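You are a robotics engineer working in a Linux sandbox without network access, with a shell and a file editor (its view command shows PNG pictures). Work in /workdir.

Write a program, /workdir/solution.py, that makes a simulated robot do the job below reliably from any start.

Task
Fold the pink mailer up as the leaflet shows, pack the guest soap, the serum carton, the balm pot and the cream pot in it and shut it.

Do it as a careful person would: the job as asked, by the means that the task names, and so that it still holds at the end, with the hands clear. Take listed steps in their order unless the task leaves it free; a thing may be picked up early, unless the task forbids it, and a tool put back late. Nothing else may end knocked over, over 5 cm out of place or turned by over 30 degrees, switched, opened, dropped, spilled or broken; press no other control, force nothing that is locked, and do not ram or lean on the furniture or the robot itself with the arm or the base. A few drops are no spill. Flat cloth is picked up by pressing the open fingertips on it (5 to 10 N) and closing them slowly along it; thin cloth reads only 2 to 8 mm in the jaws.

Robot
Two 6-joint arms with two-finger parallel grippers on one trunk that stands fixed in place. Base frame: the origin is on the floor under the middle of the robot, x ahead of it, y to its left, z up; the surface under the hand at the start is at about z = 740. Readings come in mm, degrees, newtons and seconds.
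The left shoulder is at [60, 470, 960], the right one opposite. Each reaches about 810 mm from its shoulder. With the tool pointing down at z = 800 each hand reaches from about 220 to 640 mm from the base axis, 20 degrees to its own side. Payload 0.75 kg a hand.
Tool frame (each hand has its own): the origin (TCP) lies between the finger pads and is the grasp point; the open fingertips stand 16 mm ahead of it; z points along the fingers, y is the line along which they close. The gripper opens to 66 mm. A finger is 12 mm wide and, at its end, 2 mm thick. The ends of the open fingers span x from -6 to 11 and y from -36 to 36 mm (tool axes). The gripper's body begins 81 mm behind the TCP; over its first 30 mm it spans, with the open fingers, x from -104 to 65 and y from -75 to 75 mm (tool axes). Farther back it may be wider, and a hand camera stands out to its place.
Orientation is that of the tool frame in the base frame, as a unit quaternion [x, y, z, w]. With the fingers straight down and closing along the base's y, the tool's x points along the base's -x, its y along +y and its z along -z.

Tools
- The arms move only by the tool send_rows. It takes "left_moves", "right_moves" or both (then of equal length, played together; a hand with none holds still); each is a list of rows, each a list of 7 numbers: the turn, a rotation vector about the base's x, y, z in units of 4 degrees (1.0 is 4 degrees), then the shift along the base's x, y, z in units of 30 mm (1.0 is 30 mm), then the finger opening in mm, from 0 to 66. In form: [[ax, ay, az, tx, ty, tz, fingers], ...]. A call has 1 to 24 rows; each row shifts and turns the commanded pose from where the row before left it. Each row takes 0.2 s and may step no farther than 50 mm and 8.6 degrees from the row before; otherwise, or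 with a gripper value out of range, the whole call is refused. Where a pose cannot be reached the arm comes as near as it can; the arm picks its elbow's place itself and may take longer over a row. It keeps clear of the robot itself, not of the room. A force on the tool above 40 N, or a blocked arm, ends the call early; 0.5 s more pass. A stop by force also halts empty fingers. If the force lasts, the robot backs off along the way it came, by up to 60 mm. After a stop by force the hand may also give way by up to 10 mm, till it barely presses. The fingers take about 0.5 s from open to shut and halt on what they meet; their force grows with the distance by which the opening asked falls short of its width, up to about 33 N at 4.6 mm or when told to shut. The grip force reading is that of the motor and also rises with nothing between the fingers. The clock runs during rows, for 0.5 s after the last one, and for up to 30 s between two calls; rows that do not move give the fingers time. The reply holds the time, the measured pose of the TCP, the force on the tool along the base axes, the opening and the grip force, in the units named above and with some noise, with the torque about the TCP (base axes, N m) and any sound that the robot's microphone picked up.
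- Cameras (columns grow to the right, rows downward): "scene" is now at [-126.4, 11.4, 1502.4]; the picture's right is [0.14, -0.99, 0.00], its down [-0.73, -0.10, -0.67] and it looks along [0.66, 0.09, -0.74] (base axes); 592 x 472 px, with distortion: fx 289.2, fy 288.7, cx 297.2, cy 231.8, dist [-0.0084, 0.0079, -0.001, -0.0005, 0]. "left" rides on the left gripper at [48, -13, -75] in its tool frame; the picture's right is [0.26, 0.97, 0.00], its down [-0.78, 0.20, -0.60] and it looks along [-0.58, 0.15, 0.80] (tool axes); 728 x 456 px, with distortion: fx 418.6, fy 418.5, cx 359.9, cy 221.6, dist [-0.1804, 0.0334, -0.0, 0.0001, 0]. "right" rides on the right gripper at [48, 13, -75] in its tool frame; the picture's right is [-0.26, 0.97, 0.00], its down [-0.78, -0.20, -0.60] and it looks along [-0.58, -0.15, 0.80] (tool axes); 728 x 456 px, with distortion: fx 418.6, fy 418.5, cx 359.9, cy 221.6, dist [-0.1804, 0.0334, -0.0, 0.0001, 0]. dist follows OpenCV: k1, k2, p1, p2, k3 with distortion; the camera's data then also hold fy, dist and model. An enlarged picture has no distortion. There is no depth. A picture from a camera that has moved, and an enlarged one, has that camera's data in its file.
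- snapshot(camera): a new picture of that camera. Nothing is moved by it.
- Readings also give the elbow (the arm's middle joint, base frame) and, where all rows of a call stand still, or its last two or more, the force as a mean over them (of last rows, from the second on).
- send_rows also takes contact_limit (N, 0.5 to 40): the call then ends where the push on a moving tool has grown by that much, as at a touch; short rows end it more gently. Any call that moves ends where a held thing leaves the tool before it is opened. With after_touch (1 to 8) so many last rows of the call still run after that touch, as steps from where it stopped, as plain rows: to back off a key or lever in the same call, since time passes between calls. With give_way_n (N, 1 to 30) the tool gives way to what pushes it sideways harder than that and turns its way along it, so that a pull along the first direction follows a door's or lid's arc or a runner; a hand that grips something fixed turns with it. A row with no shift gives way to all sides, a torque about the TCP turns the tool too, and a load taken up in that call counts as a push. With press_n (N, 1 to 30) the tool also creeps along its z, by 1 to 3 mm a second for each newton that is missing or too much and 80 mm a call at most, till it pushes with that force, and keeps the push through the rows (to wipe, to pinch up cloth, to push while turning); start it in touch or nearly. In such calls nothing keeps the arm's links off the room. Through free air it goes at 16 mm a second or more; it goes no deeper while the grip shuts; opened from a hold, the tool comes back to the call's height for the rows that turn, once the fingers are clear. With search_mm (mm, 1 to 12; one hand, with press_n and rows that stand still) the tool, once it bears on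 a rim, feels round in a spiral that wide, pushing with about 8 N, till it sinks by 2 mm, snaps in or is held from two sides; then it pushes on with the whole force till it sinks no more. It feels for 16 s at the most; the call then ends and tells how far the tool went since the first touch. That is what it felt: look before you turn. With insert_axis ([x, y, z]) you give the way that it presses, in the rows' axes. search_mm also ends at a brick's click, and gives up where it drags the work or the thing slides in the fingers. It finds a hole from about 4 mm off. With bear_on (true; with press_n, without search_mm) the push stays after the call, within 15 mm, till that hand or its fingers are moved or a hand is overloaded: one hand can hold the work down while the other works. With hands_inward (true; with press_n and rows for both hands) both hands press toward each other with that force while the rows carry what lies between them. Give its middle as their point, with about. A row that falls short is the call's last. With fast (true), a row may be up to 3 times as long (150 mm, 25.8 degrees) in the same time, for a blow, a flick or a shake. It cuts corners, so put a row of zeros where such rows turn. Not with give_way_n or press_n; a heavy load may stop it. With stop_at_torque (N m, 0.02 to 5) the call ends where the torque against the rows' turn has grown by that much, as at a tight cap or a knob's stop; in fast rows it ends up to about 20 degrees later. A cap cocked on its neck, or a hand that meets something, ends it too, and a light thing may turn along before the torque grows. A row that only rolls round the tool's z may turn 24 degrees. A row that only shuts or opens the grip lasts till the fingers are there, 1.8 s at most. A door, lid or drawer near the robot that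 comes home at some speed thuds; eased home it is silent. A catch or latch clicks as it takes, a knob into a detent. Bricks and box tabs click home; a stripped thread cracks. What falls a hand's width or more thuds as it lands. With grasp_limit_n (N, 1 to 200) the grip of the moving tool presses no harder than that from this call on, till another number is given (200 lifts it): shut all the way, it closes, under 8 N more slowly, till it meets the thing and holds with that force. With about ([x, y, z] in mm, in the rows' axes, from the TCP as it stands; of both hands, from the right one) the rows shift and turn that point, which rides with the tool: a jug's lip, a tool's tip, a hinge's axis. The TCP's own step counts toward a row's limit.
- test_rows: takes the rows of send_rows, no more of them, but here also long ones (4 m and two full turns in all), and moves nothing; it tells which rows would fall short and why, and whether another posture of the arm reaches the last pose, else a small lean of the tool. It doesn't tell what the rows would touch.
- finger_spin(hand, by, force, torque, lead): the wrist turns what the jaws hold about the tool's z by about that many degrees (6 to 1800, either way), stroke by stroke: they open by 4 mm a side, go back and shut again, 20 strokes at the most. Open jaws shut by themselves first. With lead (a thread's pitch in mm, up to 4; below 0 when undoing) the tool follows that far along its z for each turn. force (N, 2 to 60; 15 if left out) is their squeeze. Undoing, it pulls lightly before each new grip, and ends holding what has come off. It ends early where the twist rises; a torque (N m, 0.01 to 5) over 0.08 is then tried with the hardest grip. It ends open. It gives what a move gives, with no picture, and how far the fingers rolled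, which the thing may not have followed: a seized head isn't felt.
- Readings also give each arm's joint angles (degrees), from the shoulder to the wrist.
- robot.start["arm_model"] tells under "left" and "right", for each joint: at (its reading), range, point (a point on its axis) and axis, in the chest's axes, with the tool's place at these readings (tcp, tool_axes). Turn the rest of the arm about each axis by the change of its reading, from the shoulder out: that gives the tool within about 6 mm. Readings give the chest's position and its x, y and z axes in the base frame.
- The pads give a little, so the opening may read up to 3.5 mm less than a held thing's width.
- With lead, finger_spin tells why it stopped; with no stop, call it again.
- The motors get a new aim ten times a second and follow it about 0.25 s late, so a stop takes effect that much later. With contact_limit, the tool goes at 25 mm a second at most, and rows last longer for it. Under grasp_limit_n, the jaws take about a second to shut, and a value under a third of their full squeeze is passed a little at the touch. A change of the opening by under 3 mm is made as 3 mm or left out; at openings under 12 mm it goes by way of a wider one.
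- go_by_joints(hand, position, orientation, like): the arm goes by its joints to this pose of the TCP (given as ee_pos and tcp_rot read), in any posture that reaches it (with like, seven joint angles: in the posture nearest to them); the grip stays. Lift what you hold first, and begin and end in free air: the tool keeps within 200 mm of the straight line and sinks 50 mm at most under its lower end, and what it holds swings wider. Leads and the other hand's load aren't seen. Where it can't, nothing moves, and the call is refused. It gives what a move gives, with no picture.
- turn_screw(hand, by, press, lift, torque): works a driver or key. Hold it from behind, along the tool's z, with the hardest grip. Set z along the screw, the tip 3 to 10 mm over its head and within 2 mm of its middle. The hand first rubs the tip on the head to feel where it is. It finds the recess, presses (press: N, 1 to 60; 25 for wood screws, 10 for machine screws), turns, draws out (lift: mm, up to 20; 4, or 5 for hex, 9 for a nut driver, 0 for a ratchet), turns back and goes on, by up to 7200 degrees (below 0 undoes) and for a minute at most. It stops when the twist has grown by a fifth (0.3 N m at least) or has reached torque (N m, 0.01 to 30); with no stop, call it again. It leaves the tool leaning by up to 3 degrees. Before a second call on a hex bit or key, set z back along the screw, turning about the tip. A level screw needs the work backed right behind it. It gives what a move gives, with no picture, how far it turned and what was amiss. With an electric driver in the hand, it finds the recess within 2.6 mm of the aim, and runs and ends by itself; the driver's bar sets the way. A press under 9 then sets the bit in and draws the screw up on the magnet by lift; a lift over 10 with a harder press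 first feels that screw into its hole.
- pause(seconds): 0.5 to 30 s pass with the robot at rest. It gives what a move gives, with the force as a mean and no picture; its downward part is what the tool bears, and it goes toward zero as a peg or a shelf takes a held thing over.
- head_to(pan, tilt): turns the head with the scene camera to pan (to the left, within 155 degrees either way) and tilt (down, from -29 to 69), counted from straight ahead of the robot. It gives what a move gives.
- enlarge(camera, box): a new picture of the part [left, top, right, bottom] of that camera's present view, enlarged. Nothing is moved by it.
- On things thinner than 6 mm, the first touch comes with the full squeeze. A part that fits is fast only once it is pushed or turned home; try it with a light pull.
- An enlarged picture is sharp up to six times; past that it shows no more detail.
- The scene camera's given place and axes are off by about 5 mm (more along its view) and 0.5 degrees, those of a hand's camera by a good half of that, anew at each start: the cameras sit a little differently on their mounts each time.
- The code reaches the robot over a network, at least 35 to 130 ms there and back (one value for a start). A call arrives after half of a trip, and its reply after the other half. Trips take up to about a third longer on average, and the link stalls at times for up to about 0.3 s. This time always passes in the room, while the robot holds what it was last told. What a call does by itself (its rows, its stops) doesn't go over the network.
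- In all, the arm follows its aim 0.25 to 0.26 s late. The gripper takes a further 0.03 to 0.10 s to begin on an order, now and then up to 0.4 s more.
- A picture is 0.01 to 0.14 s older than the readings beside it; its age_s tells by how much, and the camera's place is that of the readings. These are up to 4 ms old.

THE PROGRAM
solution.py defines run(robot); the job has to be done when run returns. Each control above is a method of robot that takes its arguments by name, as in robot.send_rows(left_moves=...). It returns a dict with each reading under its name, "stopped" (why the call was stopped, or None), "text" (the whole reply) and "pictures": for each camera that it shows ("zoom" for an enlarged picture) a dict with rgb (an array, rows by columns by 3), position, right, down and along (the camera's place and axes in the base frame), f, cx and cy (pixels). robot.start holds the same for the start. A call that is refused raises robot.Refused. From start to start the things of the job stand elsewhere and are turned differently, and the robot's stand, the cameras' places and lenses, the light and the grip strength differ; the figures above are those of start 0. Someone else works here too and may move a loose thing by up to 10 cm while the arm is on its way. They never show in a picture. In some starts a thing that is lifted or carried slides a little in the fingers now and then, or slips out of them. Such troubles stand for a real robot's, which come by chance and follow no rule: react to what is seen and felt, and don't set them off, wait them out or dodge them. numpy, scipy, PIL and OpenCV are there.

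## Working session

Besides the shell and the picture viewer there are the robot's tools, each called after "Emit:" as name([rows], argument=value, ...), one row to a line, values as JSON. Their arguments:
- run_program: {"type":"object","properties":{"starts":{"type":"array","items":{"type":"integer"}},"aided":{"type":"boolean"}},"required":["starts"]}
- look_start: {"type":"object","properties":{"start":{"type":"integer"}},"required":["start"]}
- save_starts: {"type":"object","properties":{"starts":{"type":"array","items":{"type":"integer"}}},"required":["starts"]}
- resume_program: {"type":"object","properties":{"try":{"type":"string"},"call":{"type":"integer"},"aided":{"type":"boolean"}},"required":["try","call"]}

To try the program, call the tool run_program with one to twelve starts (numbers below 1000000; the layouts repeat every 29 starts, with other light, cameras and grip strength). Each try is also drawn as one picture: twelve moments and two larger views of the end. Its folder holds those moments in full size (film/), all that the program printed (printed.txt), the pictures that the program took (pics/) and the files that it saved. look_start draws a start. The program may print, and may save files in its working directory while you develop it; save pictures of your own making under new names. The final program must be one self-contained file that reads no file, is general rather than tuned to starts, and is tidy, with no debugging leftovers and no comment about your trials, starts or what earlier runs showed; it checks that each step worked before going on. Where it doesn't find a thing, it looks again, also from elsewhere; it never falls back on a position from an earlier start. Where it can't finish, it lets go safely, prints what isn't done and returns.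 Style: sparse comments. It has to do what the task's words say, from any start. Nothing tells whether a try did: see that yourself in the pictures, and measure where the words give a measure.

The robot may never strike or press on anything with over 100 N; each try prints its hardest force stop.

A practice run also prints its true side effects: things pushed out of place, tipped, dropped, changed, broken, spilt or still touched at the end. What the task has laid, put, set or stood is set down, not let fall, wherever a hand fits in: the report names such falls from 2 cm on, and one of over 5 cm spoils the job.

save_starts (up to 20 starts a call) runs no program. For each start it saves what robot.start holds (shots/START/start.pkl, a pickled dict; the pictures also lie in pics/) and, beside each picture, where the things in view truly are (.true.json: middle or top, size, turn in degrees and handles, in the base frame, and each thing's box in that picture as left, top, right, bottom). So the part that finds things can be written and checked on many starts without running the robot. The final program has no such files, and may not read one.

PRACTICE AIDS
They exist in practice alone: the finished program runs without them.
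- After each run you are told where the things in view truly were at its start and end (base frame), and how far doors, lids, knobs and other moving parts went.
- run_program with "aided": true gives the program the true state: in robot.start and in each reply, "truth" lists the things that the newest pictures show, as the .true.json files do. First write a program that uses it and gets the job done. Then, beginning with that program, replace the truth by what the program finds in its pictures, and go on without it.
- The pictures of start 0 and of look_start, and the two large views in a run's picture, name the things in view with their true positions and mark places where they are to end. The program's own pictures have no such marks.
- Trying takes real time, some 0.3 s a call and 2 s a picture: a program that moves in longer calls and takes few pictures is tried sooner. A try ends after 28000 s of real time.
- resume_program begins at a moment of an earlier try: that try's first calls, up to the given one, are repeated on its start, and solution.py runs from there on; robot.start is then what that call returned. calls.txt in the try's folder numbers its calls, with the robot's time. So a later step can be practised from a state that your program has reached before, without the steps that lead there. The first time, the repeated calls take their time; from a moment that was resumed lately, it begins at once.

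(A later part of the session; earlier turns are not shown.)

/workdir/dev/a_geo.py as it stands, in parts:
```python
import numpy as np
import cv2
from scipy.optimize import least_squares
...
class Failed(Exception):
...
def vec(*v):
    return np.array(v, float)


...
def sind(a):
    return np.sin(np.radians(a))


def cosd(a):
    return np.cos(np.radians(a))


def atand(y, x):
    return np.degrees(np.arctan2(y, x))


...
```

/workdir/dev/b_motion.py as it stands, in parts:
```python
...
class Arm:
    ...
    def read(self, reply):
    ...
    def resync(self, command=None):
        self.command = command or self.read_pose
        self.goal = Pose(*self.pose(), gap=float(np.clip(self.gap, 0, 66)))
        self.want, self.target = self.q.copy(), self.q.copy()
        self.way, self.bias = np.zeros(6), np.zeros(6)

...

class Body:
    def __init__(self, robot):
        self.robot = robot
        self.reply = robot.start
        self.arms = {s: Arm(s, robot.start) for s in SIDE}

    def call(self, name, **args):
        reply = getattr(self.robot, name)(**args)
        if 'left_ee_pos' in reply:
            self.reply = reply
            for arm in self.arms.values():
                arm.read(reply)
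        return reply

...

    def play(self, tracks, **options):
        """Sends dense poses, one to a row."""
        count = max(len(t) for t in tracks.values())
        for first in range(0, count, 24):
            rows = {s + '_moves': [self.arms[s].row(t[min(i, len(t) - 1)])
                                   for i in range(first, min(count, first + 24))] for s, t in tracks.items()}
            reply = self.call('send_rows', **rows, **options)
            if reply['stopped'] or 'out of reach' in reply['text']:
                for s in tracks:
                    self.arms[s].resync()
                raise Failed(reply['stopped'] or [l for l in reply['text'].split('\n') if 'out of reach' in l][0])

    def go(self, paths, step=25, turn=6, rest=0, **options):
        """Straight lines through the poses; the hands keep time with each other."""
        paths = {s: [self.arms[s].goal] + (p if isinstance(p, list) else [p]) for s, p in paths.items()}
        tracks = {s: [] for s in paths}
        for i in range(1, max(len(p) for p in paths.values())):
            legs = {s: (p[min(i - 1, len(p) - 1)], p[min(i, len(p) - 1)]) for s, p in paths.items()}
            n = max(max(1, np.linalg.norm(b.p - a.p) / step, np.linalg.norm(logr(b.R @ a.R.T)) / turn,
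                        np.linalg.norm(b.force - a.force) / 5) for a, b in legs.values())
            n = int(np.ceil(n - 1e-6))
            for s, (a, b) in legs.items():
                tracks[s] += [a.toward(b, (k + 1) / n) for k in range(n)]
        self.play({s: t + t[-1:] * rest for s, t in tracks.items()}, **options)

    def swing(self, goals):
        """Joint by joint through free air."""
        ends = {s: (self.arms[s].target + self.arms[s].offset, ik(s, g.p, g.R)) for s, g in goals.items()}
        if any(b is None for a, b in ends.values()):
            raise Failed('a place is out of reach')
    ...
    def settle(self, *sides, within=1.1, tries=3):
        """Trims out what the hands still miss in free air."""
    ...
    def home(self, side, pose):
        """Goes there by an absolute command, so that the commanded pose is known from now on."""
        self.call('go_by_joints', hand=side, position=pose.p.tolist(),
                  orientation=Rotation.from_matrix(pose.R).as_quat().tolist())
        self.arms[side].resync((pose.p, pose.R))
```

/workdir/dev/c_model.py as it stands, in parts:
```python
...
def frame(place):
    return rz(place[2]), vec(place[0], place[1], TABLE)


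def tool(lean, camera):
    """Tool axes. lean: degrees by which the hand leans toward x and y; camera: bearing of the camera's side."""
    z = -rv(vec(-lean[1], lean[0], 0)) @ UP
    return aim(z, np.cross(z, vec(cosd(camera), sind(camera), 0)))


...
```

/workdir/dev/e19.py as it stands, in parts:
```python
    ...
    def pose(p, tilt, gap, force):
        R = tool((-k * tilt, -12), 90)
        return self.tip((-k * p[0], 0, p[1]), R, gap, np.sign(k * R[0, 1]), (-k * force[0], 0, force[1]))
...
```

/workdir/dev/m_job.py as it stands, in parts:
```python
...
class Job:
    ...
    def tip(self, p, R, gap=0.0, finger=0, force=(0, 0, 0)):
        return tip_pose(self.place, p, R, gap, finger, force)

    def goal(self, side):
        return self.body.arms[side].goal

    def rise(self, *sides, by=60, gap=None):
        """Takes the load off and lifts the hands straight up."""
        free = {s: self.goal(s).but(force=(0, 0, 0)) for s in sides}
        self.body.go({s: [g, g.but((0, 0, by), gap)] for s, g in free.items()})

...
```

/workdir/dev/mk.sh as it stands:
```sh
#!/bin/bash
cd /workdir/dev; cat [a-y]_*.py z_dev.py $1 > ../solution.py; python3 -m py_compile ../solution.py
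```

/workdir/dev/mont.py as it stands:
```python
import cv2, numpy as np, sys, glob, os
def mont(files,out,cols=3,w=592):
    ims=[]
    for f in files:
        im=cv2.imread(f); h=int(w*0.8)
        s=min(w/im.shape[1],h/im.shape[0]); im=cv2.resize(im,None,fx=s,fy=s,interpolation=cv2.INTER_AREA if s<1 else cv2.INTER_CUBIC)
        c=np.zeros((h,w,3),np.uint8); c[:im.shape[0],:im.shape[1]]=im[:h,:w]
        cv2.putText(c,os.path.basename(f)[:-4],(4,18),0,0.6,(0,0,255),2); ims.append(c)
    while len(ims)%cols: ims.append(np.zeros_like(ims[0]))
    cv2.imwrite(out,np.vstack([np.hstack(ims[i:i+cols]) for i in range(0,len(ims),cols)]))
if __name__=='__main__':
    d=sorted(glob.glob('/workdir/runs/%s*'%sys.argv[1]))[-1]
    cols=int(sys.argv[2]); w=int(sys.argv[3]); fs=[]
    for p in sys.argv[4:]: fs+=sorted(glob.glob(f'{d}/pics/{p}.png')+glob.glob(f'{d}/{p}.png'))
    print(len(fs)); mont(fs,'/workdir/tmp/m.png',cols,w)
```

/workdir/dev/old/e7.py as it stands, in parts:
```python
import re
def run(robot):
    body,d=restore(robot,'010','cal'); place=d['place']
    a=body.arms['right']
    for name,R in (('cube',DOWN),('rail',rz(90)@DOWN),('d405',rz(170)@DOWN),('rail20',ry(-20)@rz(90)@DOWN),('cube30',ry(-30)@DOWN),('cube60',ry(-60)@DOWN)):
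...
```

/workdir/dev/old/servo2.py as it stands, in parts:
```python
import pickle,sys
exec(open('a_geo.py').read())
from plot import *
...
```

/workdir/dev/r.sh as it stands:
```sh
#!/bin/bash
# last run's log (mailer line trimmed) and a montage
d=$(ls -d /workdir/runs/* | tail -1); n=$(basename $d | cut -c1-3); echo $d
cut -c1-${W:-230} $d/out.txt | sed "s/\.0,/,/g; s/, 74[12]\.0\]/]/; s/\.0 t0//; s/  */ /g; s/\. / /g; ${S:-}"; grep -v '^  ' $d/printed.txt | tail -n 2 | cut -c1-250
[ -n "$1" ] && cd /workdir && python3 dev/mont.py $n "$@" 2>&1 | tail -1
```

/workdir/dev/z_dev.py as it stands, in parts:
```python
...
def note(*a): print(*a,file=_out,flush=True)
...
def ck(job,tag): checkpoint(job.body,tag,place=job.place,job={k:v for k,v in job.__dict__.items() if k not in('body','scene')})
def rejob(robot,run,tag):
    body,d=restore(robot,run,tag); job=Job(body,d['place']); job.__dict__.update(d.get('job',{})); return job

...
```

```bash
cd /workdir/dev; cat e18.py; cat ../runs/054*/out.txt | cut -c1-260 | tail -32; cat opt.py dry.py
```

```text
def run(robot):
    job=rejob(robot,'049','raised'); body=job.body; A=job.angles
    a=body.arms['left']; a.read(robot.start); a.resync()
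    CALLS[0]=283; job.place=vec(365,-144,-93)+job.delta; a.command=(a.command[0]+rz(-93)@vec(4.2,4.3,13.9),a.command[1])
    g=a.goal.but(gap=0)
    for lim,f in ((20,0),(20,18),(20,25),(20,31),(15,31),(10,28)):
        try: body.go({'left':g.but(force=-f*UP)},rest=2,grasp_limit_n=lim)
        except Failed as e: note('failed',e)
        job.watch('left','f%d'%f); note(lim,body.reply['left_grip_force'])
        if a.miss()[2]<-12: break
    body.go({'left':a.goal.but(force=0*UP,gap=35)},rest=3)
    job.watch('left','open')
== checkpoint r90 call 275
278 105 Lwalltop=75 Linner=31 Louter=90 Lfrontear=90 Lbackear=90 Rfrontear=80 Rbackear=85 front=86 back=83 | [356.0, -141.0, 741.0] -90.0 t0 l: miss[-2.  -0.1 -1.3] F[-3. -1.  3.] g60 r: miss[ 2.8 -0.7  0. ] F[ 3.  1. 20.] g0
      left outer=90.4 left top=75.3 left inner=31.4
      grip 0.7
== checkpoint r105 call 278
281 120 Lwalltop=89 Linner=33 Louter=88 Lfrontear=89 Lbackear=90 Rfrontear=80 Rbackear=85 front=86 back=84 | [356.0, -141.0, 741.0] -90.0 t0 l: miss[-0.1 -1.9 -2.2] F[-4.  0.  3.] g50 r: miss[ 2.8 -0.8 -0. ] F[ 0.  2. 18.] g0
      left outer=88.0 left top=88.6 left inner=33.1
      grip 0.0
== checkpoint r120 call 281
284 135 Lwalltop=92 Linner=40 Louter=90 Lfrontear=90 Lbackear=94 Rfrontear=80 Rbackear=85 front=86 back=85 | [356.0, -141.0, 741.0] -90.0 t0 l: miss[ 0.6 -2.6 -0.2] F[-5. -3.  4.] g36 r: miss[ 2.8 -0.8 -0. ] F[-1.  2. 15.] g0
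      left outer=90.4 left top=92.2 left inner=39.5
      grip 1.6
== checkpoint r135 call 284
287 150 Lwalltop=95 Linner=52 Louter=90 Lfrontear=90 Lbackear=92 Rfrontear=80 Rbackear=85 front=86 back=86 | [356.0, -141.0, 741.0] -91.0 t0 l: miss[ 0.6 -1.4  0.2] F[-0. -0.  3.] g28 r: miss[ 3.  -0.9 -0.1] F[ 2. -0. 20.] g0
      left outer=89.9 left top=95.1 left inner=51.8
      grip 2.9
== checkpoint r150 call 287
290 162 Linner=62 Lwalltop=97 Louter=90 Lfrontear=91 Lbackear=93 Rfrontear=80 Rbackear=85 front=86 back=86 | [357.0, -141.0, 741.0] -91.0 t0 l: miss[ 1.  -0.2  0.7] F[2. 1. 5.] g21 r: miss[ 3.3 -0.8 -0.1] F[ 1.  0. 21.] g0
      left outer=90.5 left top=96.7 left inner=62.0
      grip 2.7
== checkpoint r162 call 290
293 172 Linner=63 Lwalltop=97 Louter=89 Lfrontear=89 Lbackear=89 Rfrontear=80 Rbackear=85 front=86 back=86 | [357.0, -141.0, 741.0] -91.0 t0 l: miss[ 2.4 -1.4  2.4] F[2. 2. 5.] g20 r: miss[ 3.3 -0.8 -0.1] F[ 2.  0. 20.] g0
      left outer=89.3 left top=97.0 left inner=63.2
      grip 18.9
== checkpoint r172 call 293
296 180 Linner=70 Lwalltop=93 Louter=89 Lfrontear=89 Lbackear=89 Rfrontear=80 Rbackear=85 front=86 back=86 | [357.0, -141.0, 741.0] -91.0 t0 l: miss[ 3.6 -1.3  3. ] F[4. 2. 3.] g18 r: miss[ 3.3 -0.8 -0.1] F[ 2.  0. 22.] g0
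      left outer=89.0 left top=92.7 left inner=69.6
      grip 30.3
== checkpoint r180 call 296
299 shut Linner=70 Lwalltop=92 Louter=89 Lfrontear=89 Lbackear=89 Rfrontear=80 Rbackear=85 front=86 back=86 | [357.0, -141.0, 741.0] -91.0 t0 l: miss[ 3.6 -1.3  3. ] F[2. 2. 4.] g18 r: miss[ 3.3 -0.8 -0.1] F[ 3.  0. 21.] g0
      left outer=88.9 left top=92.2 left inner=70.4
      grip 29.7
# offline: fast clearance of hands against panels, each other, plate, table, reach
from off import *
from scipy.optimize import differential_evolution
def _edges(o):
    h=cv2.convexHull(np.array(o,np.float32))[:,0].astype(float); d=np.roll(h,-1,0)-h; n=np.c_[d[:,1],-d[:,0]]; n/=np.linalg.norm(n,axis=1)[:,None]
    if ((h.mean(0)-h[0])@n[0])>0: n=-n
    return n,(n*h).sum(1)
EDG={n:_edges(p[3]) for n,p in PANELS.items()}
_HP={}
def hp(side,gap):
    k=(side,round(gap/2)*2)
    if k not in _HP:
        d=handpts(side,k[1]); F=d.pop('finger'); d={n:(v if n!='motor' else v[::3]) for n,v in d.items()}
        d['f+']=F[F[:,1]>=0]; d['f-']=F[F[:,1]<=0]
        _HP[k]=(np.vstack(list(d.values())),np.concatenate([[n]*len(v) for n,v in d.items()]))
    return _HP[k]
def boxes(side,gap):
    c=-13*SIDE[side]; g=gap/2
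    return np.array([[-20,20,-75,75,-97,-73],[-32,32,-35,35,-215,-97],[-110,-62,-22,22,-133,-87],[-62,-20,-15,15,-125,-100],[25,66,c-12,c+12,-98,-76],
      [-27,27,-g-26,g+26,-73,-35],[-19,19,-g-20,g+20,-35,-10],[-11,11,-g-11,g+11,-10,16]],float)
def clear(poses,place,angles,skip=(),fm=6):
    """dict of margins (mm); skip: panels that fingers may touch"""
    M,O=frame(place); F=fold(angles); out={}; W={}
    for s,p in poses.items():
        P,L=hp(s,p.gap); P=p.p+P@p.R.T; q=ik(s,p.p,p.R); w=np.linalg.norm(p.p-HAND*p.R[:,2]-shoulder(s))
        out[s[0]+'W']=(604-w)*.7
        if q is not None:
            out[s[0]+'slack']=slack(q); out[s[0]+'q5']=abs(q[4])*1.2
            _,_,J,A=chain(s,q); E,Wr=J[2],J[3]; a=unit(np.cross(A[3],UP)); b=np.cross(A[3],a)
            u=np.arange(0,360,60.)[:,None]; fo=(Wr+(E-Wr)*np.linspace(0,1,16)[:,None,None]+28*(cosd(u)*a+sind(u)*b)).reshape(-1,3)
            P=np.vstack([P,fo]); L=np.r_[L,['fore']*len(fo)]
        W[s]=P; fin=(L=='f+')|(L=='f-')
        out[s[0]+'plate']=np.maximum(P[:,0]-170,P[:,2]-850).min()*.8; out[s[0]+'table']=P[~fin,2].min()-TABLE
        Q=(P-O)@M
        for n,(R,t) in F.items():
            V=(Q-t)@R; d=np.maximum(np.abs(V[:,2]-1.4)-1.4,(V[:,:2]@EDG[n][0].T-EDG[n][1]).max(1))
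            flat=np.abs(R[2,2])>.995 and (R@vec(*PANELS[n][3][0],0)+t)[2]<8
            if n in skip or s[0]+':'+n in skip or flat: d=np.where(fin,99,d)
            else: d=d+fm*fin
            i=d.argmin(); out[f'{s[0]}.{L[i]}/{n}']=d[i]
    if len(W)==2:
        d=[]
        for s in W:
            o=poses[OTHER[s]]; V=(W[s]-o.p)@o.R; B=boxes(OTHER[s],o.gap)
            d.append(np.maximum(B[:,None,0::2]-V,V-B[:,None,1::2]).max(2).min())
        out['hands']=min(d)
    return out
def worst(seq,place,n=6):
    S={}
    for i,(poses,angles,skip) in enumerate(seq):
        for k,v in clear(poses,place,angles,skip).items():
            if k not in S or v<S[k][0]: S[k]=(v,i)
    return sorted((v,k,i) for k,(v,i) in S.items())[:n]
def show(seq,place,n=7): return ' '.join(f'{k}={v:.0f}@{i}' for v,k,i in worst(seq,place,n))
_F=[None]
def _cost(x):
    f,place,pen=_F[0]
    try: w=worst(f(x),place,3)
    except Exception: return 99
    return -min(w[0][0],25)-.1*min(w[2][0],30)+(pen(x) if pen else 0)
def best(f,bounds,place,pen=None,it=25,pop=8,seed=0):
    import multiprocessing as mp
    _F[0]=(f,place,pen)
    with mp.Pool() as pool: r=differential_evolution(_cost,bounds,maxiter=it,popsize=pop,seed=seed,polish=False,workers=pool.map,updating='deferred',tol=0)
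    print(r.x.round(0),show(f(r.x),place)); return r.x
def job_at(place,**angles):
    j=Job(None,place); j.angles.update({k.replace('_',' '):v for k,v in angles.items()}); return j
# offline: plays solution.py with an ideal robot; reports reach, joint slack, plate, hand-hand and hand-panel distances
import sys,os,types
from off import handpts,cloud,panelpts,cKDTree
os.chdir('/workdir/tmp')
G={'__name__':'sol'}; exec(compile(open('/workdir/solution.py').read(),'solution.py','exec'),G); globals().update({k:v for k,v in G.items() if k[0]!='_'})
S={}; JOB=[]
def low(k,v,tag=''):
    if k not in S or v<S[k][0]: S[k]=(v,tag)
def play(self,tracks,**o):
    n=max(len(t) for t in tracks.values())
    for i in range(n):
        for s,t in tracks.items(): a=self.arms[s]; a.row(t[min(i,len(t)-1)]); a.q=a.target.copy(); a.gap=a.goal.gap
        for s,t in tracks.items():
            if JOB: JOB[0].angles.update(getattr(t[min(i,len(t)-1)],'fold',{}))
        C={s:cloud(s,a.goal)[1] for s,a in self.arms.items()}; A={s:np.vstack(list(c.values())) for s,c in C.items()}
        for s in tracks:
            a=self.arms[s]; low(s[0]+'W',604-np.linalg.norm(a.goal.p-HAND*a.goal.R[:,2]-shoulder(s))); low(s[0]+'slack',slack(a.q),str(np.minimum(a.q-LIMITS[:,0],LIMITS[:,1]-a.q).argmin()+1)); low(s[0]+'q5',abs(a.q[4]))
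            low(s[0]+'plate',np.hypot(np.maximum(A[s][:,0]-170,0),np.maximum(A[s][:,2]-850,0)).min())
            low(s[0]+'table',min(v[:,2].min() for k,v in C[s].items() if k!='finger')-TABLE)
            if JOB and PAN:
                key=(tuple(JOB[0].place),tuple(JOB[0].angles.values()))
                if PAN[0]!=key: PAN[:]=[key,{n:cKDTree(P) for n,P in panelpts(JOB[0].place,JOB[0].angles,5).items()}]
                for nme,T in PAN[1].items():
                    for k,v in C[s].items():
                        if k!='finger' or (T.data[:,2].max()>755 and ('-f' in sys.argv or SW)): low(f'{s[0]}.{k}/{nme}',T.query(v,distance_upper_bound=12)[0].min()+8,where(a) if '-w' in sys.argv else '')
        if np.linalg.norm(self.arms['left'].goal.p-self.arms['right'].goal.p)<450: low('hands',*min((cKDTree(u).query(v)[0].min(),k+'-'+j+(where(self.arms[list(tracks)[0]]) if JOB else '') if '-w' in sys.argv else '') for k,u in C['left'].items() for j,v in C['right'].items()))
PAN=[None]; SW=[]
_sw=Body.swing
def sw(self,g): SW.append(1); _sw(self,g); SW.clear()
Body.swing=sw
def where(a):
    M,O=frame(JOB[0].place); return str(((a.goal.p+16.5*a.goal.R[:,2]-O)@M).round().astype(int)).replace(' ',',')+str([int(v) for v in JOB[0].angles.values() if v>10])
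def report(tag):
    print(tag,'|',' '.join(f"{k}={v-(8 if '/' in k else 0):.0f}{'#'+t if t else ''}" for k,(v,t) in S.items() if v<(18 if '/' in k else 25))); S.clear()
def loc(self,tag='loc',*a,**k): JOB[:]=[self]; report(tag); return {}
Body.play=play; Arm.learn=lambda *a:None; Job.locate=loc; Body.call=lambda *a,**k:{}
G['look']=lambda job,tag,*p:(job.angles.update({k:v for k,v in G.get('DRY',{}).get(tag,{}).items()}),job.locate(tag))
Job.watch=lambda j,s,t:j.locate(t); Body.reply={'text':''}
G['hpeek']=G['peek']=G['note']=G['ck']=G['checkpoint']=lambda *a,**k:None
_lf=Job.lifter
def lf(self,panel,*a,**k):
    at=_lf(self,panel,*a,**k); JOB[:]=[self]
    def f(angle,*a,**k):
        p=at(angle,*a,**k)
        if len(a)>3 or 'lift' in k: p.fold={panel:angle}
        return p
    return f
Job.lifter=lf
_ag=Job.against
def ag(self,panel,x,y,R,force,*a,**k):
    p=_ag(self,panel,x,y,R,force,*a,**k); JOB[:]=[self]
    if force>0: p.fold={n:v for n,v in k.items() if n in PANELS}
    return p
Job.against=ag
_sl,_be,_ri=Job.slide,Job.bear,Job.rise
def sl(self,grips,target,*a,**k):
    def be(*a,**k): r=_be(self,*a,**k); JOB.clear(); return r
    def ri(*a,**k): self.place=target.copy(); JOB[:]=[self]; _ri(self,*a,**k)
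    self.bear,self.rise=be,ri; _sl(self,grips,target,*a,**k); del self.bear,self.rise
Job.slide=sl
try: G['run'](types.SimpleNamespace(start={'text':''}))
except Failed as e:
    import traceback; report('FAILED '+str(e)); print([f'{f.name}:{f.lineno}' for f in traceback.extract_tb(e.__traceback__)][1:])
report('end')
```

```bash
cd /workdir/dev; cat > e20.py <<'E'
def run(robot):
    job=rejob(robot,'054','r150'); self=job; body=job.body; A=job.angles; side='left'; k=1; a_=body.arms[side]
    def W(t):
        r=body.call('snapshot',camera='right'); os.makedirs('v',exist_ok=True); cv2.imwrite(f'v/{CALLS[0]:03d}_R{t}.png',r['pictures']['right']['rgb'][:,:,::-1].copy())
        job.watch(side,t); p,R=a_.pose(); M,O=frame(job.place); note('      grip',body.reply['left_grip_force'],'tip',((p+16.5*R[:,2]-O)@M).round(1),'tilt',round(atand(*(-(M.T@R[:,2])[[0,2]])),1),'T',vec(*body.reply['left_torque'])@M)
    def astride(depth, rock, gap, width, force=(0,0)):
        R = tool((k * rock, -12), 90)
        way, across = vec(-k*sind(rock), 0, -cosd(rock)), vec(k*cosd(rock), 0, -sind(rock))
        return self.tip(vec(-k*95.2,0,59.5) + depth*way + width/2*across, R, gap, 0, (-k * force[0], 0, force[1]))
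    body.go({side:[astride(50,0,31,31,(0,-3)),astride(50,0,31,31)]},step=4,rest=1); W('deep')
    body.go({side:astride(50,0,31,10)},step=4,rest=1); W('pre'); ck(job,'pre')
    body.call('send_rows',left_moves=[[0]*7]*6); a_.goal.gap=0; W('shut'); ck(job,'shut')
    for rock in (5,10,15,20):
        body.go({side:astride(50,rock,0,(9+50*sind(rock))/cosd(rock),(0,-8))},turn=2,rest=1); W('rock%d'%rock)
    body.go({side:astride(50,0,30,22)},turn=4,rest=3); W('open')
E
./mk.sh e20.py
```

```text
(no output)
```

Emit:
resume_program(try="054_start24", call=287, aided=true)

```text
start 24: the program crashed; ended at 459 s after 5 calls; force stops 0; side effects: gift box is still touched; gift box left inner is still touched; picture: runs/055_start24/film.png
truly, at the start (base frame, mm): pink mailer middle [257.0, -28.0, 741.0], turned -62.0 degrees; guest soap middle [352.0, 307.0, 758.0], turned 2.0 degrees; pink mailer inside top [261.0, -26.0, 743.0], turned -62.0 degrees; serum carton middle [441.0, 403.0, 759.0], turned -7.0 degrees; balm pot middle [445.0, 307.0, 757.0], turned 8.0 degrees; cream pot middle [351.0, 403.0, 759.0], turned -14.0 degrees; pink mailer back wall middle [333.0, 13.0, 741.0], turned to -0.0 degrees (shut 90.0, open 0.0); pink mailer left back ear middle [277.0, 113.0, 741.0], turned to 0.0 degrees (shut 90.0, open 0.0); pink mailer left outer wall middle [199.0, 80.0, 741.0], turned to -0.0 degrees (shut 90.0, open 0.0); pink mailer lid middle [406.0, 53.0, 741.0], turned to -0.0 degrees (shut 90.0, open 0.0); pink mailer front wall middle [183.0, -69.0, 741.0], turned to 0.0 degrees (shut 90.0, open 0.0); pink mailer left lid wing middle [358.0, 144.0, 741.0], turned to 0.0 degrees (shut 90.0, open 0.0); pink mailer right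 back ear middle [386.0, -89.0, 741.0], turned to 0.0 degrees (shut 90.0, open 0.0); pink mailer right outer wall middle [316.0, -136.0, 741.0], turned to -0.0 degrees (shut 90.0, open 0.0); pink mailer right lid wing middle [456.0, -38.0, 741.0], turned to 0.0 degrees (shut 90.0, open 0.0); pink mailer right wall top middle [331.0, -164.0, 741.0], turned to 0.0 degrees (shut 90.0, open 0.0)
truly, at the end (base frame, mm): pink mailer middle [356.0, -141.0, 741.0], turned -91.0 degrees; pink mailer inside top [360.0, -141.0, 743.0], turned -91.0 degrees; serum carton middle [441.0, 403.0, 759.0], turned -7.0 degrees; balm pot middle [445.0, 307.0, 757.0], turned 8.0 degrees; cream pot middle [351.0, 403.0, 759.0], turned -14.0 degrees; pink mailer left inner wall middle [357.0, -64.0, 772.0], turned to 61.4 degrees (shut 90.0, open 0.0); pink mailer left outer wall middle [357.0, -47.0, 771.0], turned to 88.9 degrees (shut 90.0, open 0.0); pink mailer left wall top middle [357.0, -50.0, 799.0], turned to 97.3 degrees (shut 90.0, open 0.0); pink mailer left front ear middle [324.0, -50.0, 771.0], turned to 89.4 degrees (shut 90.0, open 0.0); pink mailer left back ear middle [391.0, -51.0, 771.0], turned to 89.4 degrees (shut 90.0, open 0.0); pink mailer right front ear middle [322.0, -235.0, 771.0], turned to 80.1 degrees (shut 90.0, open 0.0); pink mailer right back ear middle [389.0, -233.0, 771.0], turned to 85.2 degrees (shut 90.0, open 0.0); pink mailer right outer wall middle [355.0, -263.0, 742.0], turned to 0.1 degrees (shut 90.0, open 0.0); pink mailer front wall middle [298.0, -140.0, 770.0], turned to 86.2 degrees (shut 90.0, open 0.0); pink mailer back wall middle [415.0, -141.0, 771.0], turned to 86.0 degrees (shut 90.0, open 0.0); pink mailer right wall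 top middle [355.0, -296.0, 742.0], turned to 0.6 degrees (shut 90.0, open 0.0)
truly, parts that move: pink mailer back wall turns from 90 (shut) to 0 (open) degrees: -0 at the start, -0 to 86 on the way, 86 at the end; pink mailer left back ear turns from 90 (shut) to 0 (open) degrees: 0 at the start, 0 to 94 on the way, 89.4 at the end; pink mailer left outer wall turns from 90 (shut) to 0 (open) degrees: -0 at the start, -0 to 90.4 on the way, 88.9 at the end; pink mailer lid turns from 90 (shut) to 0 (open) degrees: -0 at the start, -0 to 1.2 on the way, 1.2 at the end; pink mailer front wall turns from 90 (shut) to 0 (open) degrees: 0 at the start, 0 to 86.9 on the way, 86.2 at the end; pink mailer left lid wing turns from 90 (shut) to 0 (open) degrees: 0 at the start, 0 to 0.3 on the way, 0.3 at the end; pink mailer right back ear turns from 90 (shut) to 0 (open) degrees: 0 at the start, 0 to 85.2 on the way, 85.2 at the end; pink mailer right outer wall turns from 90 (shut) to 0 (open) degrees: -0 at the start, -0 to 0.1 on the way, 0.1 at the end
Traceback (most recent call last):
  File "solution.py", line 980, in run
    body.go({side:astride(50,0,31,10)},step=4,rest=1); W('pre'); ck(job,'pre')
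    ~~~~~~~^^^^^^^^^^^^^^^^^^^^^^^^^^^^^^^^^^^^^^^^^^
  File "solution.py", line 260, in go
    self.play({s: t + t[-1:] * rest for s, t in tracks.items()}, **options)
    ~~~~~~~~~^^^^^^^^^^^^^^^^^^^^^^^^^^^^^^^^^^^^^^^^^^^^^^^^^^^^^^^^^^^^^^
  File "solution.py", line 247, in play
    raise Failed(reply['stopped'] or [l for l in reply['text'].split('\n') if 'out of reach' in l][0])
<run_path>.Failed: stopped in row 4 (left hand): the held thing left the tool; the commanded pose is now the measured one
```

```bash
cd /workdir/dev; ./r.sh 2 500 'v/*'; tail -5 ../runs/055*/calls.txt | cut -c1-300
```

```text
/workdir/runs/055_start24
291 deep Linner=57 Louter=89 Lwalltop=98 Lfrontear=89 Lbackear=89 Rfrontear=80 Rbackear=85 front=86 back=86 Rwalltop=0.6 | [356, -141] -91 l: miss[-0.4 1.2 3.1] F[-0 -1 0.] g31 r: miss[ 3 -0.9 -0.1] F[ 2 -0
 left outer=88.8 left top=97.6 left inner=57.1
 grip 2.4 tip [-80.3 1.2 12.6] tilt 0.0 T [-0.03 0.04 0.04]
292 >> stopped in row 4 (left hand): the held thing left the tool; the commanded pose is now the measured one
Traceback (most recent call last):
<run_path>.Failed: stopped in row 4 (left hand): the held thing left the tool; the commanded pose is now the measured one
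2
288 457.1 s send_rows
289 457.1 s snapshot
290 457.2 s snapshot
291 457.3 s enlarge
292 458.9 s send_rows
```

```bash
cd /workdir/dev; python3 - <<'E'
s=open('b_motion.py').read()
old=s[s.index("    def play(self, tracks, **options):"):s.index("    def go(self, paths")]
new='''    def play(self, tracks, **options):
        """Sends dense poses, one to a row."""
        count = max(len(t) for t in tracks.values())
        for first in range(0, count, 24):
            rows, commands = {s: [] for s in tracks}, []
            for i in range(first, min(count, first + 24)):
                for s, t in tracks.items():
                    rows[s].append(self.arms[s].row(t[min(i, len(t) - 1)]))
                commands.append({s: arm.command for s, arm in self.arms.items()})
            while commands:
                reply = self.call('send_rows', **{s + '_moves': r for s, r in rows.items()}, **options)
                trouble = reply['stopped'] or next((l for l in reply['text'].split('\\n') if 'out of reach' in l), None)
                if not trouble:
                    break
                row = re.search(r'row (\\d+)', trouble)
                done = min(int(row[1]), len(commands)) if row else len(commands)
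                if 'held thing' not in trouble or self.laden:
                    for arm in self.arms.values():
                        arm.resync()
                    raise Failed(trouble)
                for s, command in commands[done - 1].items():
                    self.command(s, *command)
                rows, commands = {s: r[done:] for s, r in rows.items()}, commands[done:]

    def command(self, side, p, R):
        self.call('go_by_joints', hand=side, position=p.tolist(), orientation=Rotation.from_matrix(R).as_quat().tolist())

'''
s=s.replace(old,new)
s=s.replace("""        self.call('go_by_joints', hand=side, position=pose.p.tolist(),
                  orientation=Rotation.from_matrix(pose.R).as_quat().tolist())
""","""        self.command(side, pose.p, pose.R)
""")
s=s.replace("class Body:\n","class Body:\n    laden = False\n\n")
open('b_motion.py','w').write(s)
s=open('a_geo.py').read()
s=s.replace("import numpy as np\n","import re\n\nimport numpy as np\n",1)
open('a_geo.py','w').write(s)
E
./mk.sh e20.py
```

```text
(no output)
```

Emit:
resume_program(try="054_start24", call=287, aided=true)

```text
start 24: the program crashed; ended at 465 s after 15 calls; force stops 0; side effects: gift box is still touched; gift box left side is still touched; gift box left inner is still touched; picture: runs/056_start24/film.png
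truly, at the start (base frame, mm): pink mailer middle [257.0, -28.0, 741.0], turned -62.0 degrees; guest soap middle [352.0, 307.0, 758.0], turned 2.0 degrees; pink mailer inside top [261.0, -26.0, 743.0], turned -62.0 degrees; serum carton middle [441.0, 403.0, 759.0], turned -7.0 degrees; balm pot middle [445.0, 307.0, 757.0], turned 8.0 degrees; cream pot middle [351.0, 403.0, 759.0], turned -14.0 degrees; pink mailer back wall middle [333.0, 13.0, 741.0], turned to -0.0 degrees (shut 90.0, open 0.0); pink mailer left back ear middle [277.0, 113.0, 741.0], turned to 0.0 degrees (shut 90.0, open 0.0); pink mailer left outer wall middle [199.0, 80.0, 741.0], turned to -0.0 degrees (shut 90.0, open 0.0); pink mailer lid middle [406.0, 53.0, 741.0], turned to -0.0 degrees (shut 90.0, open 0.0); pink mailer front wall middle [183.0, -69.0, 741.0], turned to 0.0 degrees (shut 90.0, open 0.0); pink mailer left lid wing middle [358.0, 144.0, 741.0], turned to 0.0 degrees (shut 90.0, open 0.0); pink mailer right back ear middle [386.0, -89.0, 741.0], turned to 0.0 degrees (shut 90.0, open 0.0); pink mailer right outer wall middle [316.0, -136.0, 741.0], turned to -0.0 degrees (shut 90.0, open 0.0); pink mailer right lid wing middle [456.0, -38.0, 741.0], turned to 0.0 degrees (shut 90.0, open 0.0); pink mailer right wall top middle [331.0, -164.0, 741.0], turned to 0.0 degrees (shut 90.0, open 0.0)
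truly, at the end (base frame, mm): pink mailer middle [357.0, -140.0, 741.0], turned -91.0 degrees; pink mailer inside top [361.0, -140.0, 743.0], turned -91.0 degrees; serum carton middle [441.0, 403.0, 759.0], turned -7.0 degrees; balm pot middle [445.0, 307.0, 757.0], turned 8.0 degrees; pink mailer left inner wall middle [359.0, -54.0, 773.0], turned to 105.3 degrees (shut 90.0, open 0.0); pink mailer left outer wall middle [359.0, -47.0, 771.0], turned to 90.4 degrees (shut 90.0, open 0.0); pink mailer left wall top middle [359.0, -51.0, 800.0], turned to 75.0 degrees (shut 90.0, open 0.0); pink mailer left front ear middle [326.0, -50.0, 771.0], turned to 90.0 degrees (shut 90.0, open 0.0); pink mailer left back ear middle [393.0, -51.0, 771.0], turned to 90.0 degrees (shut 90.0, open 0.0); pink mailer right front ear middle [322.0, -234.0, 771.0], turned to 80.1 degrees (shut 90.0, open 0.0); pink mailer right back ear middle [389.0, -233.0, 771.0], turned to 85.2 degrees (shut 90.0, open 0.0); pink mailer right outer wall middle [355.0, -263.0, 742.0], turned to 0.1 degrees (shut 90.0, open 0.0); pink mailer front wall middle [299.0, -139.0, 770.0], turned to 86.2 degrees (shut 90.0, open 0.0); pink mailer back wall middle [416.0, -141.0, 771.0], turned to 86.0 degrees (shut 90.0, open 0.0); pink mailer left lid wing middle [423.0, -38.0, 855.0], turned to 0.3 degrees (shut 90.0, open 0.0); pink mailer right lid wing middle [418.0, -245.0, 855.0], turned to 1.3 degrees (shut 90.0, open 0.0)
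truly, parts that move: pink mailer back wall turns from 90 (shut) to 0 (open) degrees: -0 at the start, -0 to 86 on the way, 86 at the end; pink mailer left back ear turns from 90 (shut) to 0 (open) degrees: 0 at the start, 0 to 92.2 on the way, 90 at the end; pink mailer left outer wall turns from 90 (shut) to 0 (open) degrees: -0 at the start, -0 to 90.4 on the way, 90.4 at the end; pink mailer lid turns from 90 (shut) to 0 (open) degrees: -0 at the start, -0 to -0 on the way, -0 at the end; pink mailer front wall turns from 90 (shut) to 0 (open) degrees: 0 at the start, 0 to 86.2 on the way, 86.2 at the end; pink mailer left lid wing turns from 90 (shut) to 0 (open) degrees: 0 at the start, 0 to 0.3 on the way, 0.3 at the end; pink mailer right back ear turns from 90 (shut) to 0 (open) degrees: 0 at the start, 0 to 85.2 on the way, 85.2 at the end; pink mailer right outer wall turns from 90 (shut) to 0 (open) degrees: -0 at the start, -0 to 0.1 on the way, 0.1 at the end
Traceback (most recent call last):
  File "solution.py", line 1001, in run
    body.go({side:astride(50,rock,0,(9+50*sind(rock))/cosd(rock),(0,-8))},turn=2,rest=1); W('rock%d'%rock)
    ~~~~~~~^^^^^^^^^^^^^^^^^^^^^^^^^^^^^^^^^^^^^^^^^^^^^^^^^^^^^^^^^^^^^^^^^^^^^^^^^^^^^
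  File "solution.py", line 279, in go
    self.play({s: t + t[-1:] * rest for s, t in tracks.items()}, **options)
    ~~~~~~~~~^^^^^^^^^^^^^^^^^^^^^^^^^^^^^^^^^^^^^^^^^^^^^^^^^^^^^^^^^^^^^^
  File "solution.py", line 248, in play
    rows[s].append(self.arms[s].row(t[min(i, len(t) - 1)]))
                   ~~~~~~~~~~~~~~~~^^^^^^^^^^^^^^^^^^^^^^^
  File "solution.py", line 193, in row
    raise Failed('the %s arm cannot reach %s' % (self.side, goal.p.round()))
<run_path>.Failed: the left arm cannot reach [357. -45. 765.]
```

```bash
cd /workdir/dev; S='s/Lfrontear.*|//' ./r.sh 4 400 'v/*R*'; tail -32 ../runs/056*/calls.txt | grep -v 'snap\|enl' | cut -c1-100
```

```text
/workdir/runs/056_start24
291 deep Linner=57 Louter=89 Lwalltop=98  [356, -141] -91 l: miss[-0.4 1.2 3.1] F[-0 -1 0.] g31 r: miss[ 3 -0.9 -0.1] F[ 2 -0
 left outer=88.8 left top=97.6 left inner=57.1
 grip 2.4 tip [-80.3 1.2 12.6] tilt 0.0 T [-0.03 0.04 0.04]
292 >> stopped in row 4 (left hand): the held thing left the tool; the commanded pose is now the measured one
296 pre Linner=63 Louter=89 Lwalltop=98  [356, -141] -91 l: miss[ 3.7 -1.4 4.6] F[ 6 3 -1.] g31 r: miss[ 2.9 -0.8 -0 ] F[ 6 -1.
 left outer=89.0 left top=97.6 left inner=62.7
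 grip 0.7 tip [-86.2 -1.3 14.2] tilt -1.0 T [-0.04 0.01 0.03]
== checkpoint pre call 296
299 shut Linner=111 Louter=90 Lwalltop=69  [357, -140] -91 l: miss[-1.3 0.4 7.1] F[-2 -2 2.] g8 r: miss[ 2.9 -0.6 -0.2] F[ 3 1
 left outer=90.0 left top=69.4 left inner=110.7
 grip 32.9 tip [-90.8 -1.6 16.6] tilt 0.0 T [-0.01 0.07 -0.12]
== checkpoint shut call 299
302 rock5 Linner=105 Louter=90 Lwalltop=75  [357, -140] -91 l: miss[ 1.6 -1.7 7 ] F[-6 -5 12.] g8 r: miss[ 2.9 -0.5 -0.2] F[ 2 
 left outer=90.4 left top=75.0 left inner=105.3
 grip 33.4 tip [-91.2 -1.7 16.1] tilt 4.6 T [ 0.06 -0.25 0.22]
Traceback (most recent call last):
<run_path>.Failed: the left arm cannot reach [357. -45. 765.]
4
271 444.4 s send_rows
272 448.6 s send_rows
276 450.0 s send_rows
279 451.4 s send_rows
282 452.8 s send_rows
285 454.7 s send_rows
288 457.1 s send_rows
292 458.9 s send_rows
293 459.7 s go_by_joints
294 460.5 s go_by_joints
297 462.7 s send_rows
300 464.3 s send_rows
```

```bash
cd /workdir/dev; python3 - <<'E'
s=open('e20.py').read()
s=s.replace("rejob(robot,'054','r150')","rejob(robot,'056','shut')")
s=s[:s.index("    body.go({side:[astride(50,0,31,31")]
s+='''    for rock in (5,7):
        body.go({side:astride(50,rock,0,(9+50*sind(rock))/cosd(rock),(0,-8))},turn=2,rest=1); W('rock%d'%rock)
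    body.go({side:astride(50,0,0,9,(0,-8))},turn=2,rest=1); W('back')
    body.go({side:astride(50,0,24,9)},turn=4,rest=3); W('open'); ck(job,'open')
    body.go({side:[astride(-15,0,24,9),astride(-15,0,0,9)]},rest=2); W('above')
    R=tool((-8,-12),0+180)
    body.go({side:[self.tip((-89,0,80),tool((-8,-12),90)),self.tip((-89,0,80),tool((-8,-12),150))]},rest=1)
    body.settle(side)
    for f in (4,10,16,22):
        body.go({side:self.tip((-88,0,61.5),tool((-8,-12),150),force=(0,0,-f))},step=5,rest=1); W('f%d'%f)
    job.rise(side); W('end')
'''
open('e21.py','w').write(s)
E
./mk.sh e21.py
```

```text
(no output)
```

Emit:
resume_program(try="056_start24", call=299, aided=true)

```text
start 24: the program ran to its end; ended at 487 s after 35 calls; force stops 0; side effects: gift box is still touched; picture: runs/057_start24/film.png
truly, at the start (base frame, mm): pink mailer middle [257.0, -28.0, 741.0], turned -62.0 degrees; guest soap middle [352.0, 307.0, 758.0], turned 2.0 degrees; pink mailer inside top [261.0, -26.0, 743.0], turned -62.0 degrees; serum carton middle [441.0, 403.0, 759.0], turned -7.0 degrees; balm pot middle [445.0, 307.0, 757.0], turned 8.0 degrees; cream pot middle [351.0, 403.0, 759.0], turned -14.0 degrees; pink mailer back wall middle [333.0, 13.0, 741.0], turned to -0.0 degrees (shut 90.0, open 0.0); pink mailer left back ear middle [277.0, 113.0, 741.0], turned to 0.0 degrees (shut 90.0, open 0.0); pink mailer left outer wall middle [199.0, 80.0, 741.0], turned to -0.0 degrees (shut 90.0, open 0.0); pink mailer lid middle [406.0, 53.0, 741.0], turned to -0.0 degrees (shut 90.0, open 0.0); pink mailer front wall middle [183.0, -69.0, 741.0], turned to 0.0 degrees (shut 90.0, open 0.0); pink mailer left lid wing middle [358.0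, 144.0, 741.0], turned to 0.0 degrees (shut 90.0, open 0.0); pink mailer right back ear middle [386.0, -89.0, 741.0], turned to 0.0 degrees (shut 90.0, open 0.0); pink mailer right outer wall middle [316.0, -136.0, 741.0], turned to -0.0 degrees (shut 90.0, open 0.0); pink mailer right lid wing middle [456.0, -38.0, 741.0], turned to 0.0 degrees (shut 90.0, open 0.0); pink mailer right wall top middle [331.0, -164.0, 741.0], turned to 0.0 degrees (shut 90.0, open 0.0)
truly, at the end (base frame, mm): pink mailer middle [357.0, -140.0, 741.0], turned -91.0 degrees; guest soap middle [352.0, 307.0, 758.0], turned 2.0 degrees; pink mailer inside top [361.0, -140.0, 743.0], turned -91.0 degrees; serum carton middle [441.0, 403.0, 759.0], turned -7.0 degrees; balm pot middle [445.0, 307.0, 757.0], turned 8.0 degrees; cream pot middle [351.0, 403.0, 759.0], turned -14.0 degrees; pink mailer right front ear middle [323.0, -234.0, 770.0], turned to 80.1 degrees (shut 90.0, open 0.0); pink mailer right back ear middle [388.0, -233.0, 770.0], turned to 85.2 degrees (shut 90.0, open 0.0); pink mailer left lid wing middle [419.0, -38.0, 855.0], turned to 0.3 degrees (shut 90.0, open 0.0); pink mailer right outer wall middle [355.0, -263.0, 742.0], turned to 0.1 degrees (shut 90.0, open 0.0); pink mailer front wall middle [300.0, -139.0, 770.0], turned to 88.0 degrees (shut 90.0, open 0.0); pink mailer left wall top middle [359.0, -50.0, 800.0], turned to 88.7 degrees (shut 90.0, open 0.0); pink mailer back wall middle [415.0, -141.0, 771.0], turned to 88.0 degrees (shut 90.0, open 0.0); pink mailer left inner wall middle [359.0, -54.0, 771.0], turned to 90.5 degrees (shut 90.0, open 0.0); pink mailer left outer wall middle [359.0, -47.0, 771.0], turned to 89.5 degrees (shut 90.0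, open 0.0); pink mailer lid middle [417.0, -141.0, 854.0], turned to 1.0 degrees (shut 90.0, open 0.0)
truly, parts that move: pink mailer back wall turns from 90 (shut) to 0 (open) degrees: -0 at the start, -0 to 88 on the way, 88 at the end; pink mailer left back ear turns from 90 (shut) to 0 (open) degrees: 0 at the start, 0 to 92.2 on the way, 89.5 at the end; pink mailer left outer wall turns from 90 (shut) to 0 (open) degrees: -0 at the start, -0 to 90.4 on the way, 89.5 at the end; pink mailer lid turns from 90 (shut) to 0 (open) degrees: -0 at the start, -0 to 1 on the way, 1 at the end; pink mailer front wall turns from 90 (shut) to 0 (open) degrees: 0 at the start, 0 to 88 on the way, 88 at the end; pink mailer left lid wing turns from 90 (shut) to 0 (open) degrees: 0 at the start, 0 to 0.3 on the way, 0.3 at the end; pink mailer right back ear turns from 90 (shut) to 0 (open) degrees: 0 at the start, 0 to 85.2 on the way, 85.2 at the end; pink mailer right outer wall turns from 90 (shut) to 0 (open) degrees: -0 at the start, -0 to 0.1 on the way, 0.1 at the end
```

```bash
cd /workdir/dev; S='s/Lfrontear.*|//' ./r.sh 4 400 'v/*R*' | grep -v 'left outer='
```

```text
/workdir/runs/057_start24
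303 rock5 Linner=105 Louter=90 Lwalltop=75  [357, -140] -91 l: miss[ 1.7 -1.6 7 ] F[-7 -5 13.] g8 r: miss[ 2.9 -0.5 -0.2] F[ 2 
 grip 32.8 tip [-91.1 -1.6 16.1] tilt 4.6 T [ 0.05 -0.27 0.26]
306 rock7 Linner=102 Louter=90 Lwalltop=78  [357, -140] -91 l: miss[ 2.4 -1.6 7 ] F[-7 -4 13.] g9 r: miss[ 2.9 -0.5 -0.1] F[ 2 
 grip 33.4 tip [-91.2 -1.6 15.9] tilt 6.7 T [-0.28 -0.41 0.05]
309 back Linner=106 Louter=90 Lwalltop=74  [357, -140] -91 l: miss[-0.1 -1.7 6.2] F[-3 -3 12.] g8 r: miss[ 2.9 -0.5 -0.1] F[ 4 2
 grip 33.1 tip [-90.7 -1.7 15.7] tilt 0.2 T [0.29 0.23 0 ]
312 open Linner=102 Louter=90 Lwalltop=77  [357, -140] -91 l: miss[2.1 2.4 8.5] F[ 2 1 -0.] g24 r: miss[ 2.8 -0.6 -0.1] F[ 5 -1 
 grip 0.1 tip [-88.5 2.4 18 ] tilt -0.8 T [-0 0.02 0.01]
== checkpoint open call 312
315 above Lwalltop=78 Rfrontear=80 Rbackear=85 Linner=101 Louter=90  [357, -140] -91 l: miss[-0.4 1.7 4 ] F[-1 1 -1.] g0 r: miss[ 2.8 -0.6 -0.1] F[ 4 -0 21
 grip 24.4 tip [-91 1.7 78.5] tilt -0.2 T [ 0.04 -0.03 0.04]
320 >> heard: click, click
322 f4 Lwalltop=81 Linner=98 Louter=90 Rfrontear=80  [357, -140] -91 l: miss[-0.9 -1.9 -1 ] F[-3 -2 4.] g0 r: miss[ 2.8 -0.6 -0.1] F[ 3 2 18.] g
 grip 25.1 tip [-89 -1.8 60.5] tilt -7.7 T [-0.02 0.04 -0.04]
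325 f10 Lwalltop=81 Linner=98 Louter=90 Rfrontear=80  [357, -140] -91 l: miss[-0.2 -1.9 -1.1] F[-1 0 10.] g0 r: miss[ 2.8 -0.6 -0 ] F[ 3 2 17.] 
 grip 25.0 tip [-88.3 -2 60.4] tilt -7.8 T [-0.02 0.05 -0.01]
328 f16 Lwalltop=82 Linner=98 Louter=90 Rfrontear=80  [357, -140] -91 l: miss[-1.2 -2.1 -0.9] F[ 1 2 12.] g0 r: miss[ 2.8 -0.6 -0 ] F[ 2 1 18.] 
 grip 25.5 tip [-89.3 -2.2 60.5] tilt -7.8 T [ 0.08 -0.06 0.01]
331 f22 Lwalltop=90 Linner=90 Louter=90 Rfrontear=80  [357, -140] -91 l: miss[-0.7 -2.1 -2.1] F[ 1 1 25.] g0 r: miss[ 2.8 -0.5 -0.1] F[ 3 2 16.] 
 grip 25.2 tip [-88.8 -2.2 59.3] tilt -7.8 T [0.14 0.02 0 ]
334 end Rfrontear=80 Rbackear=85 front=88 Lwalltop=89 back=88 Linner=90 Louter=90 lid=1.0  [357, -140] -91 l: miss[1.8 0.6 1.2] F[ 1 1 -2.] g0 r: miss[ 2.7 -0.6 -0 ] F[ 4 -1 22.] g0
 grip 24.8 tip [-86.2 0.7 122.7] tilt -8.2 T [-0.03 -0.01 0.04]
10
```

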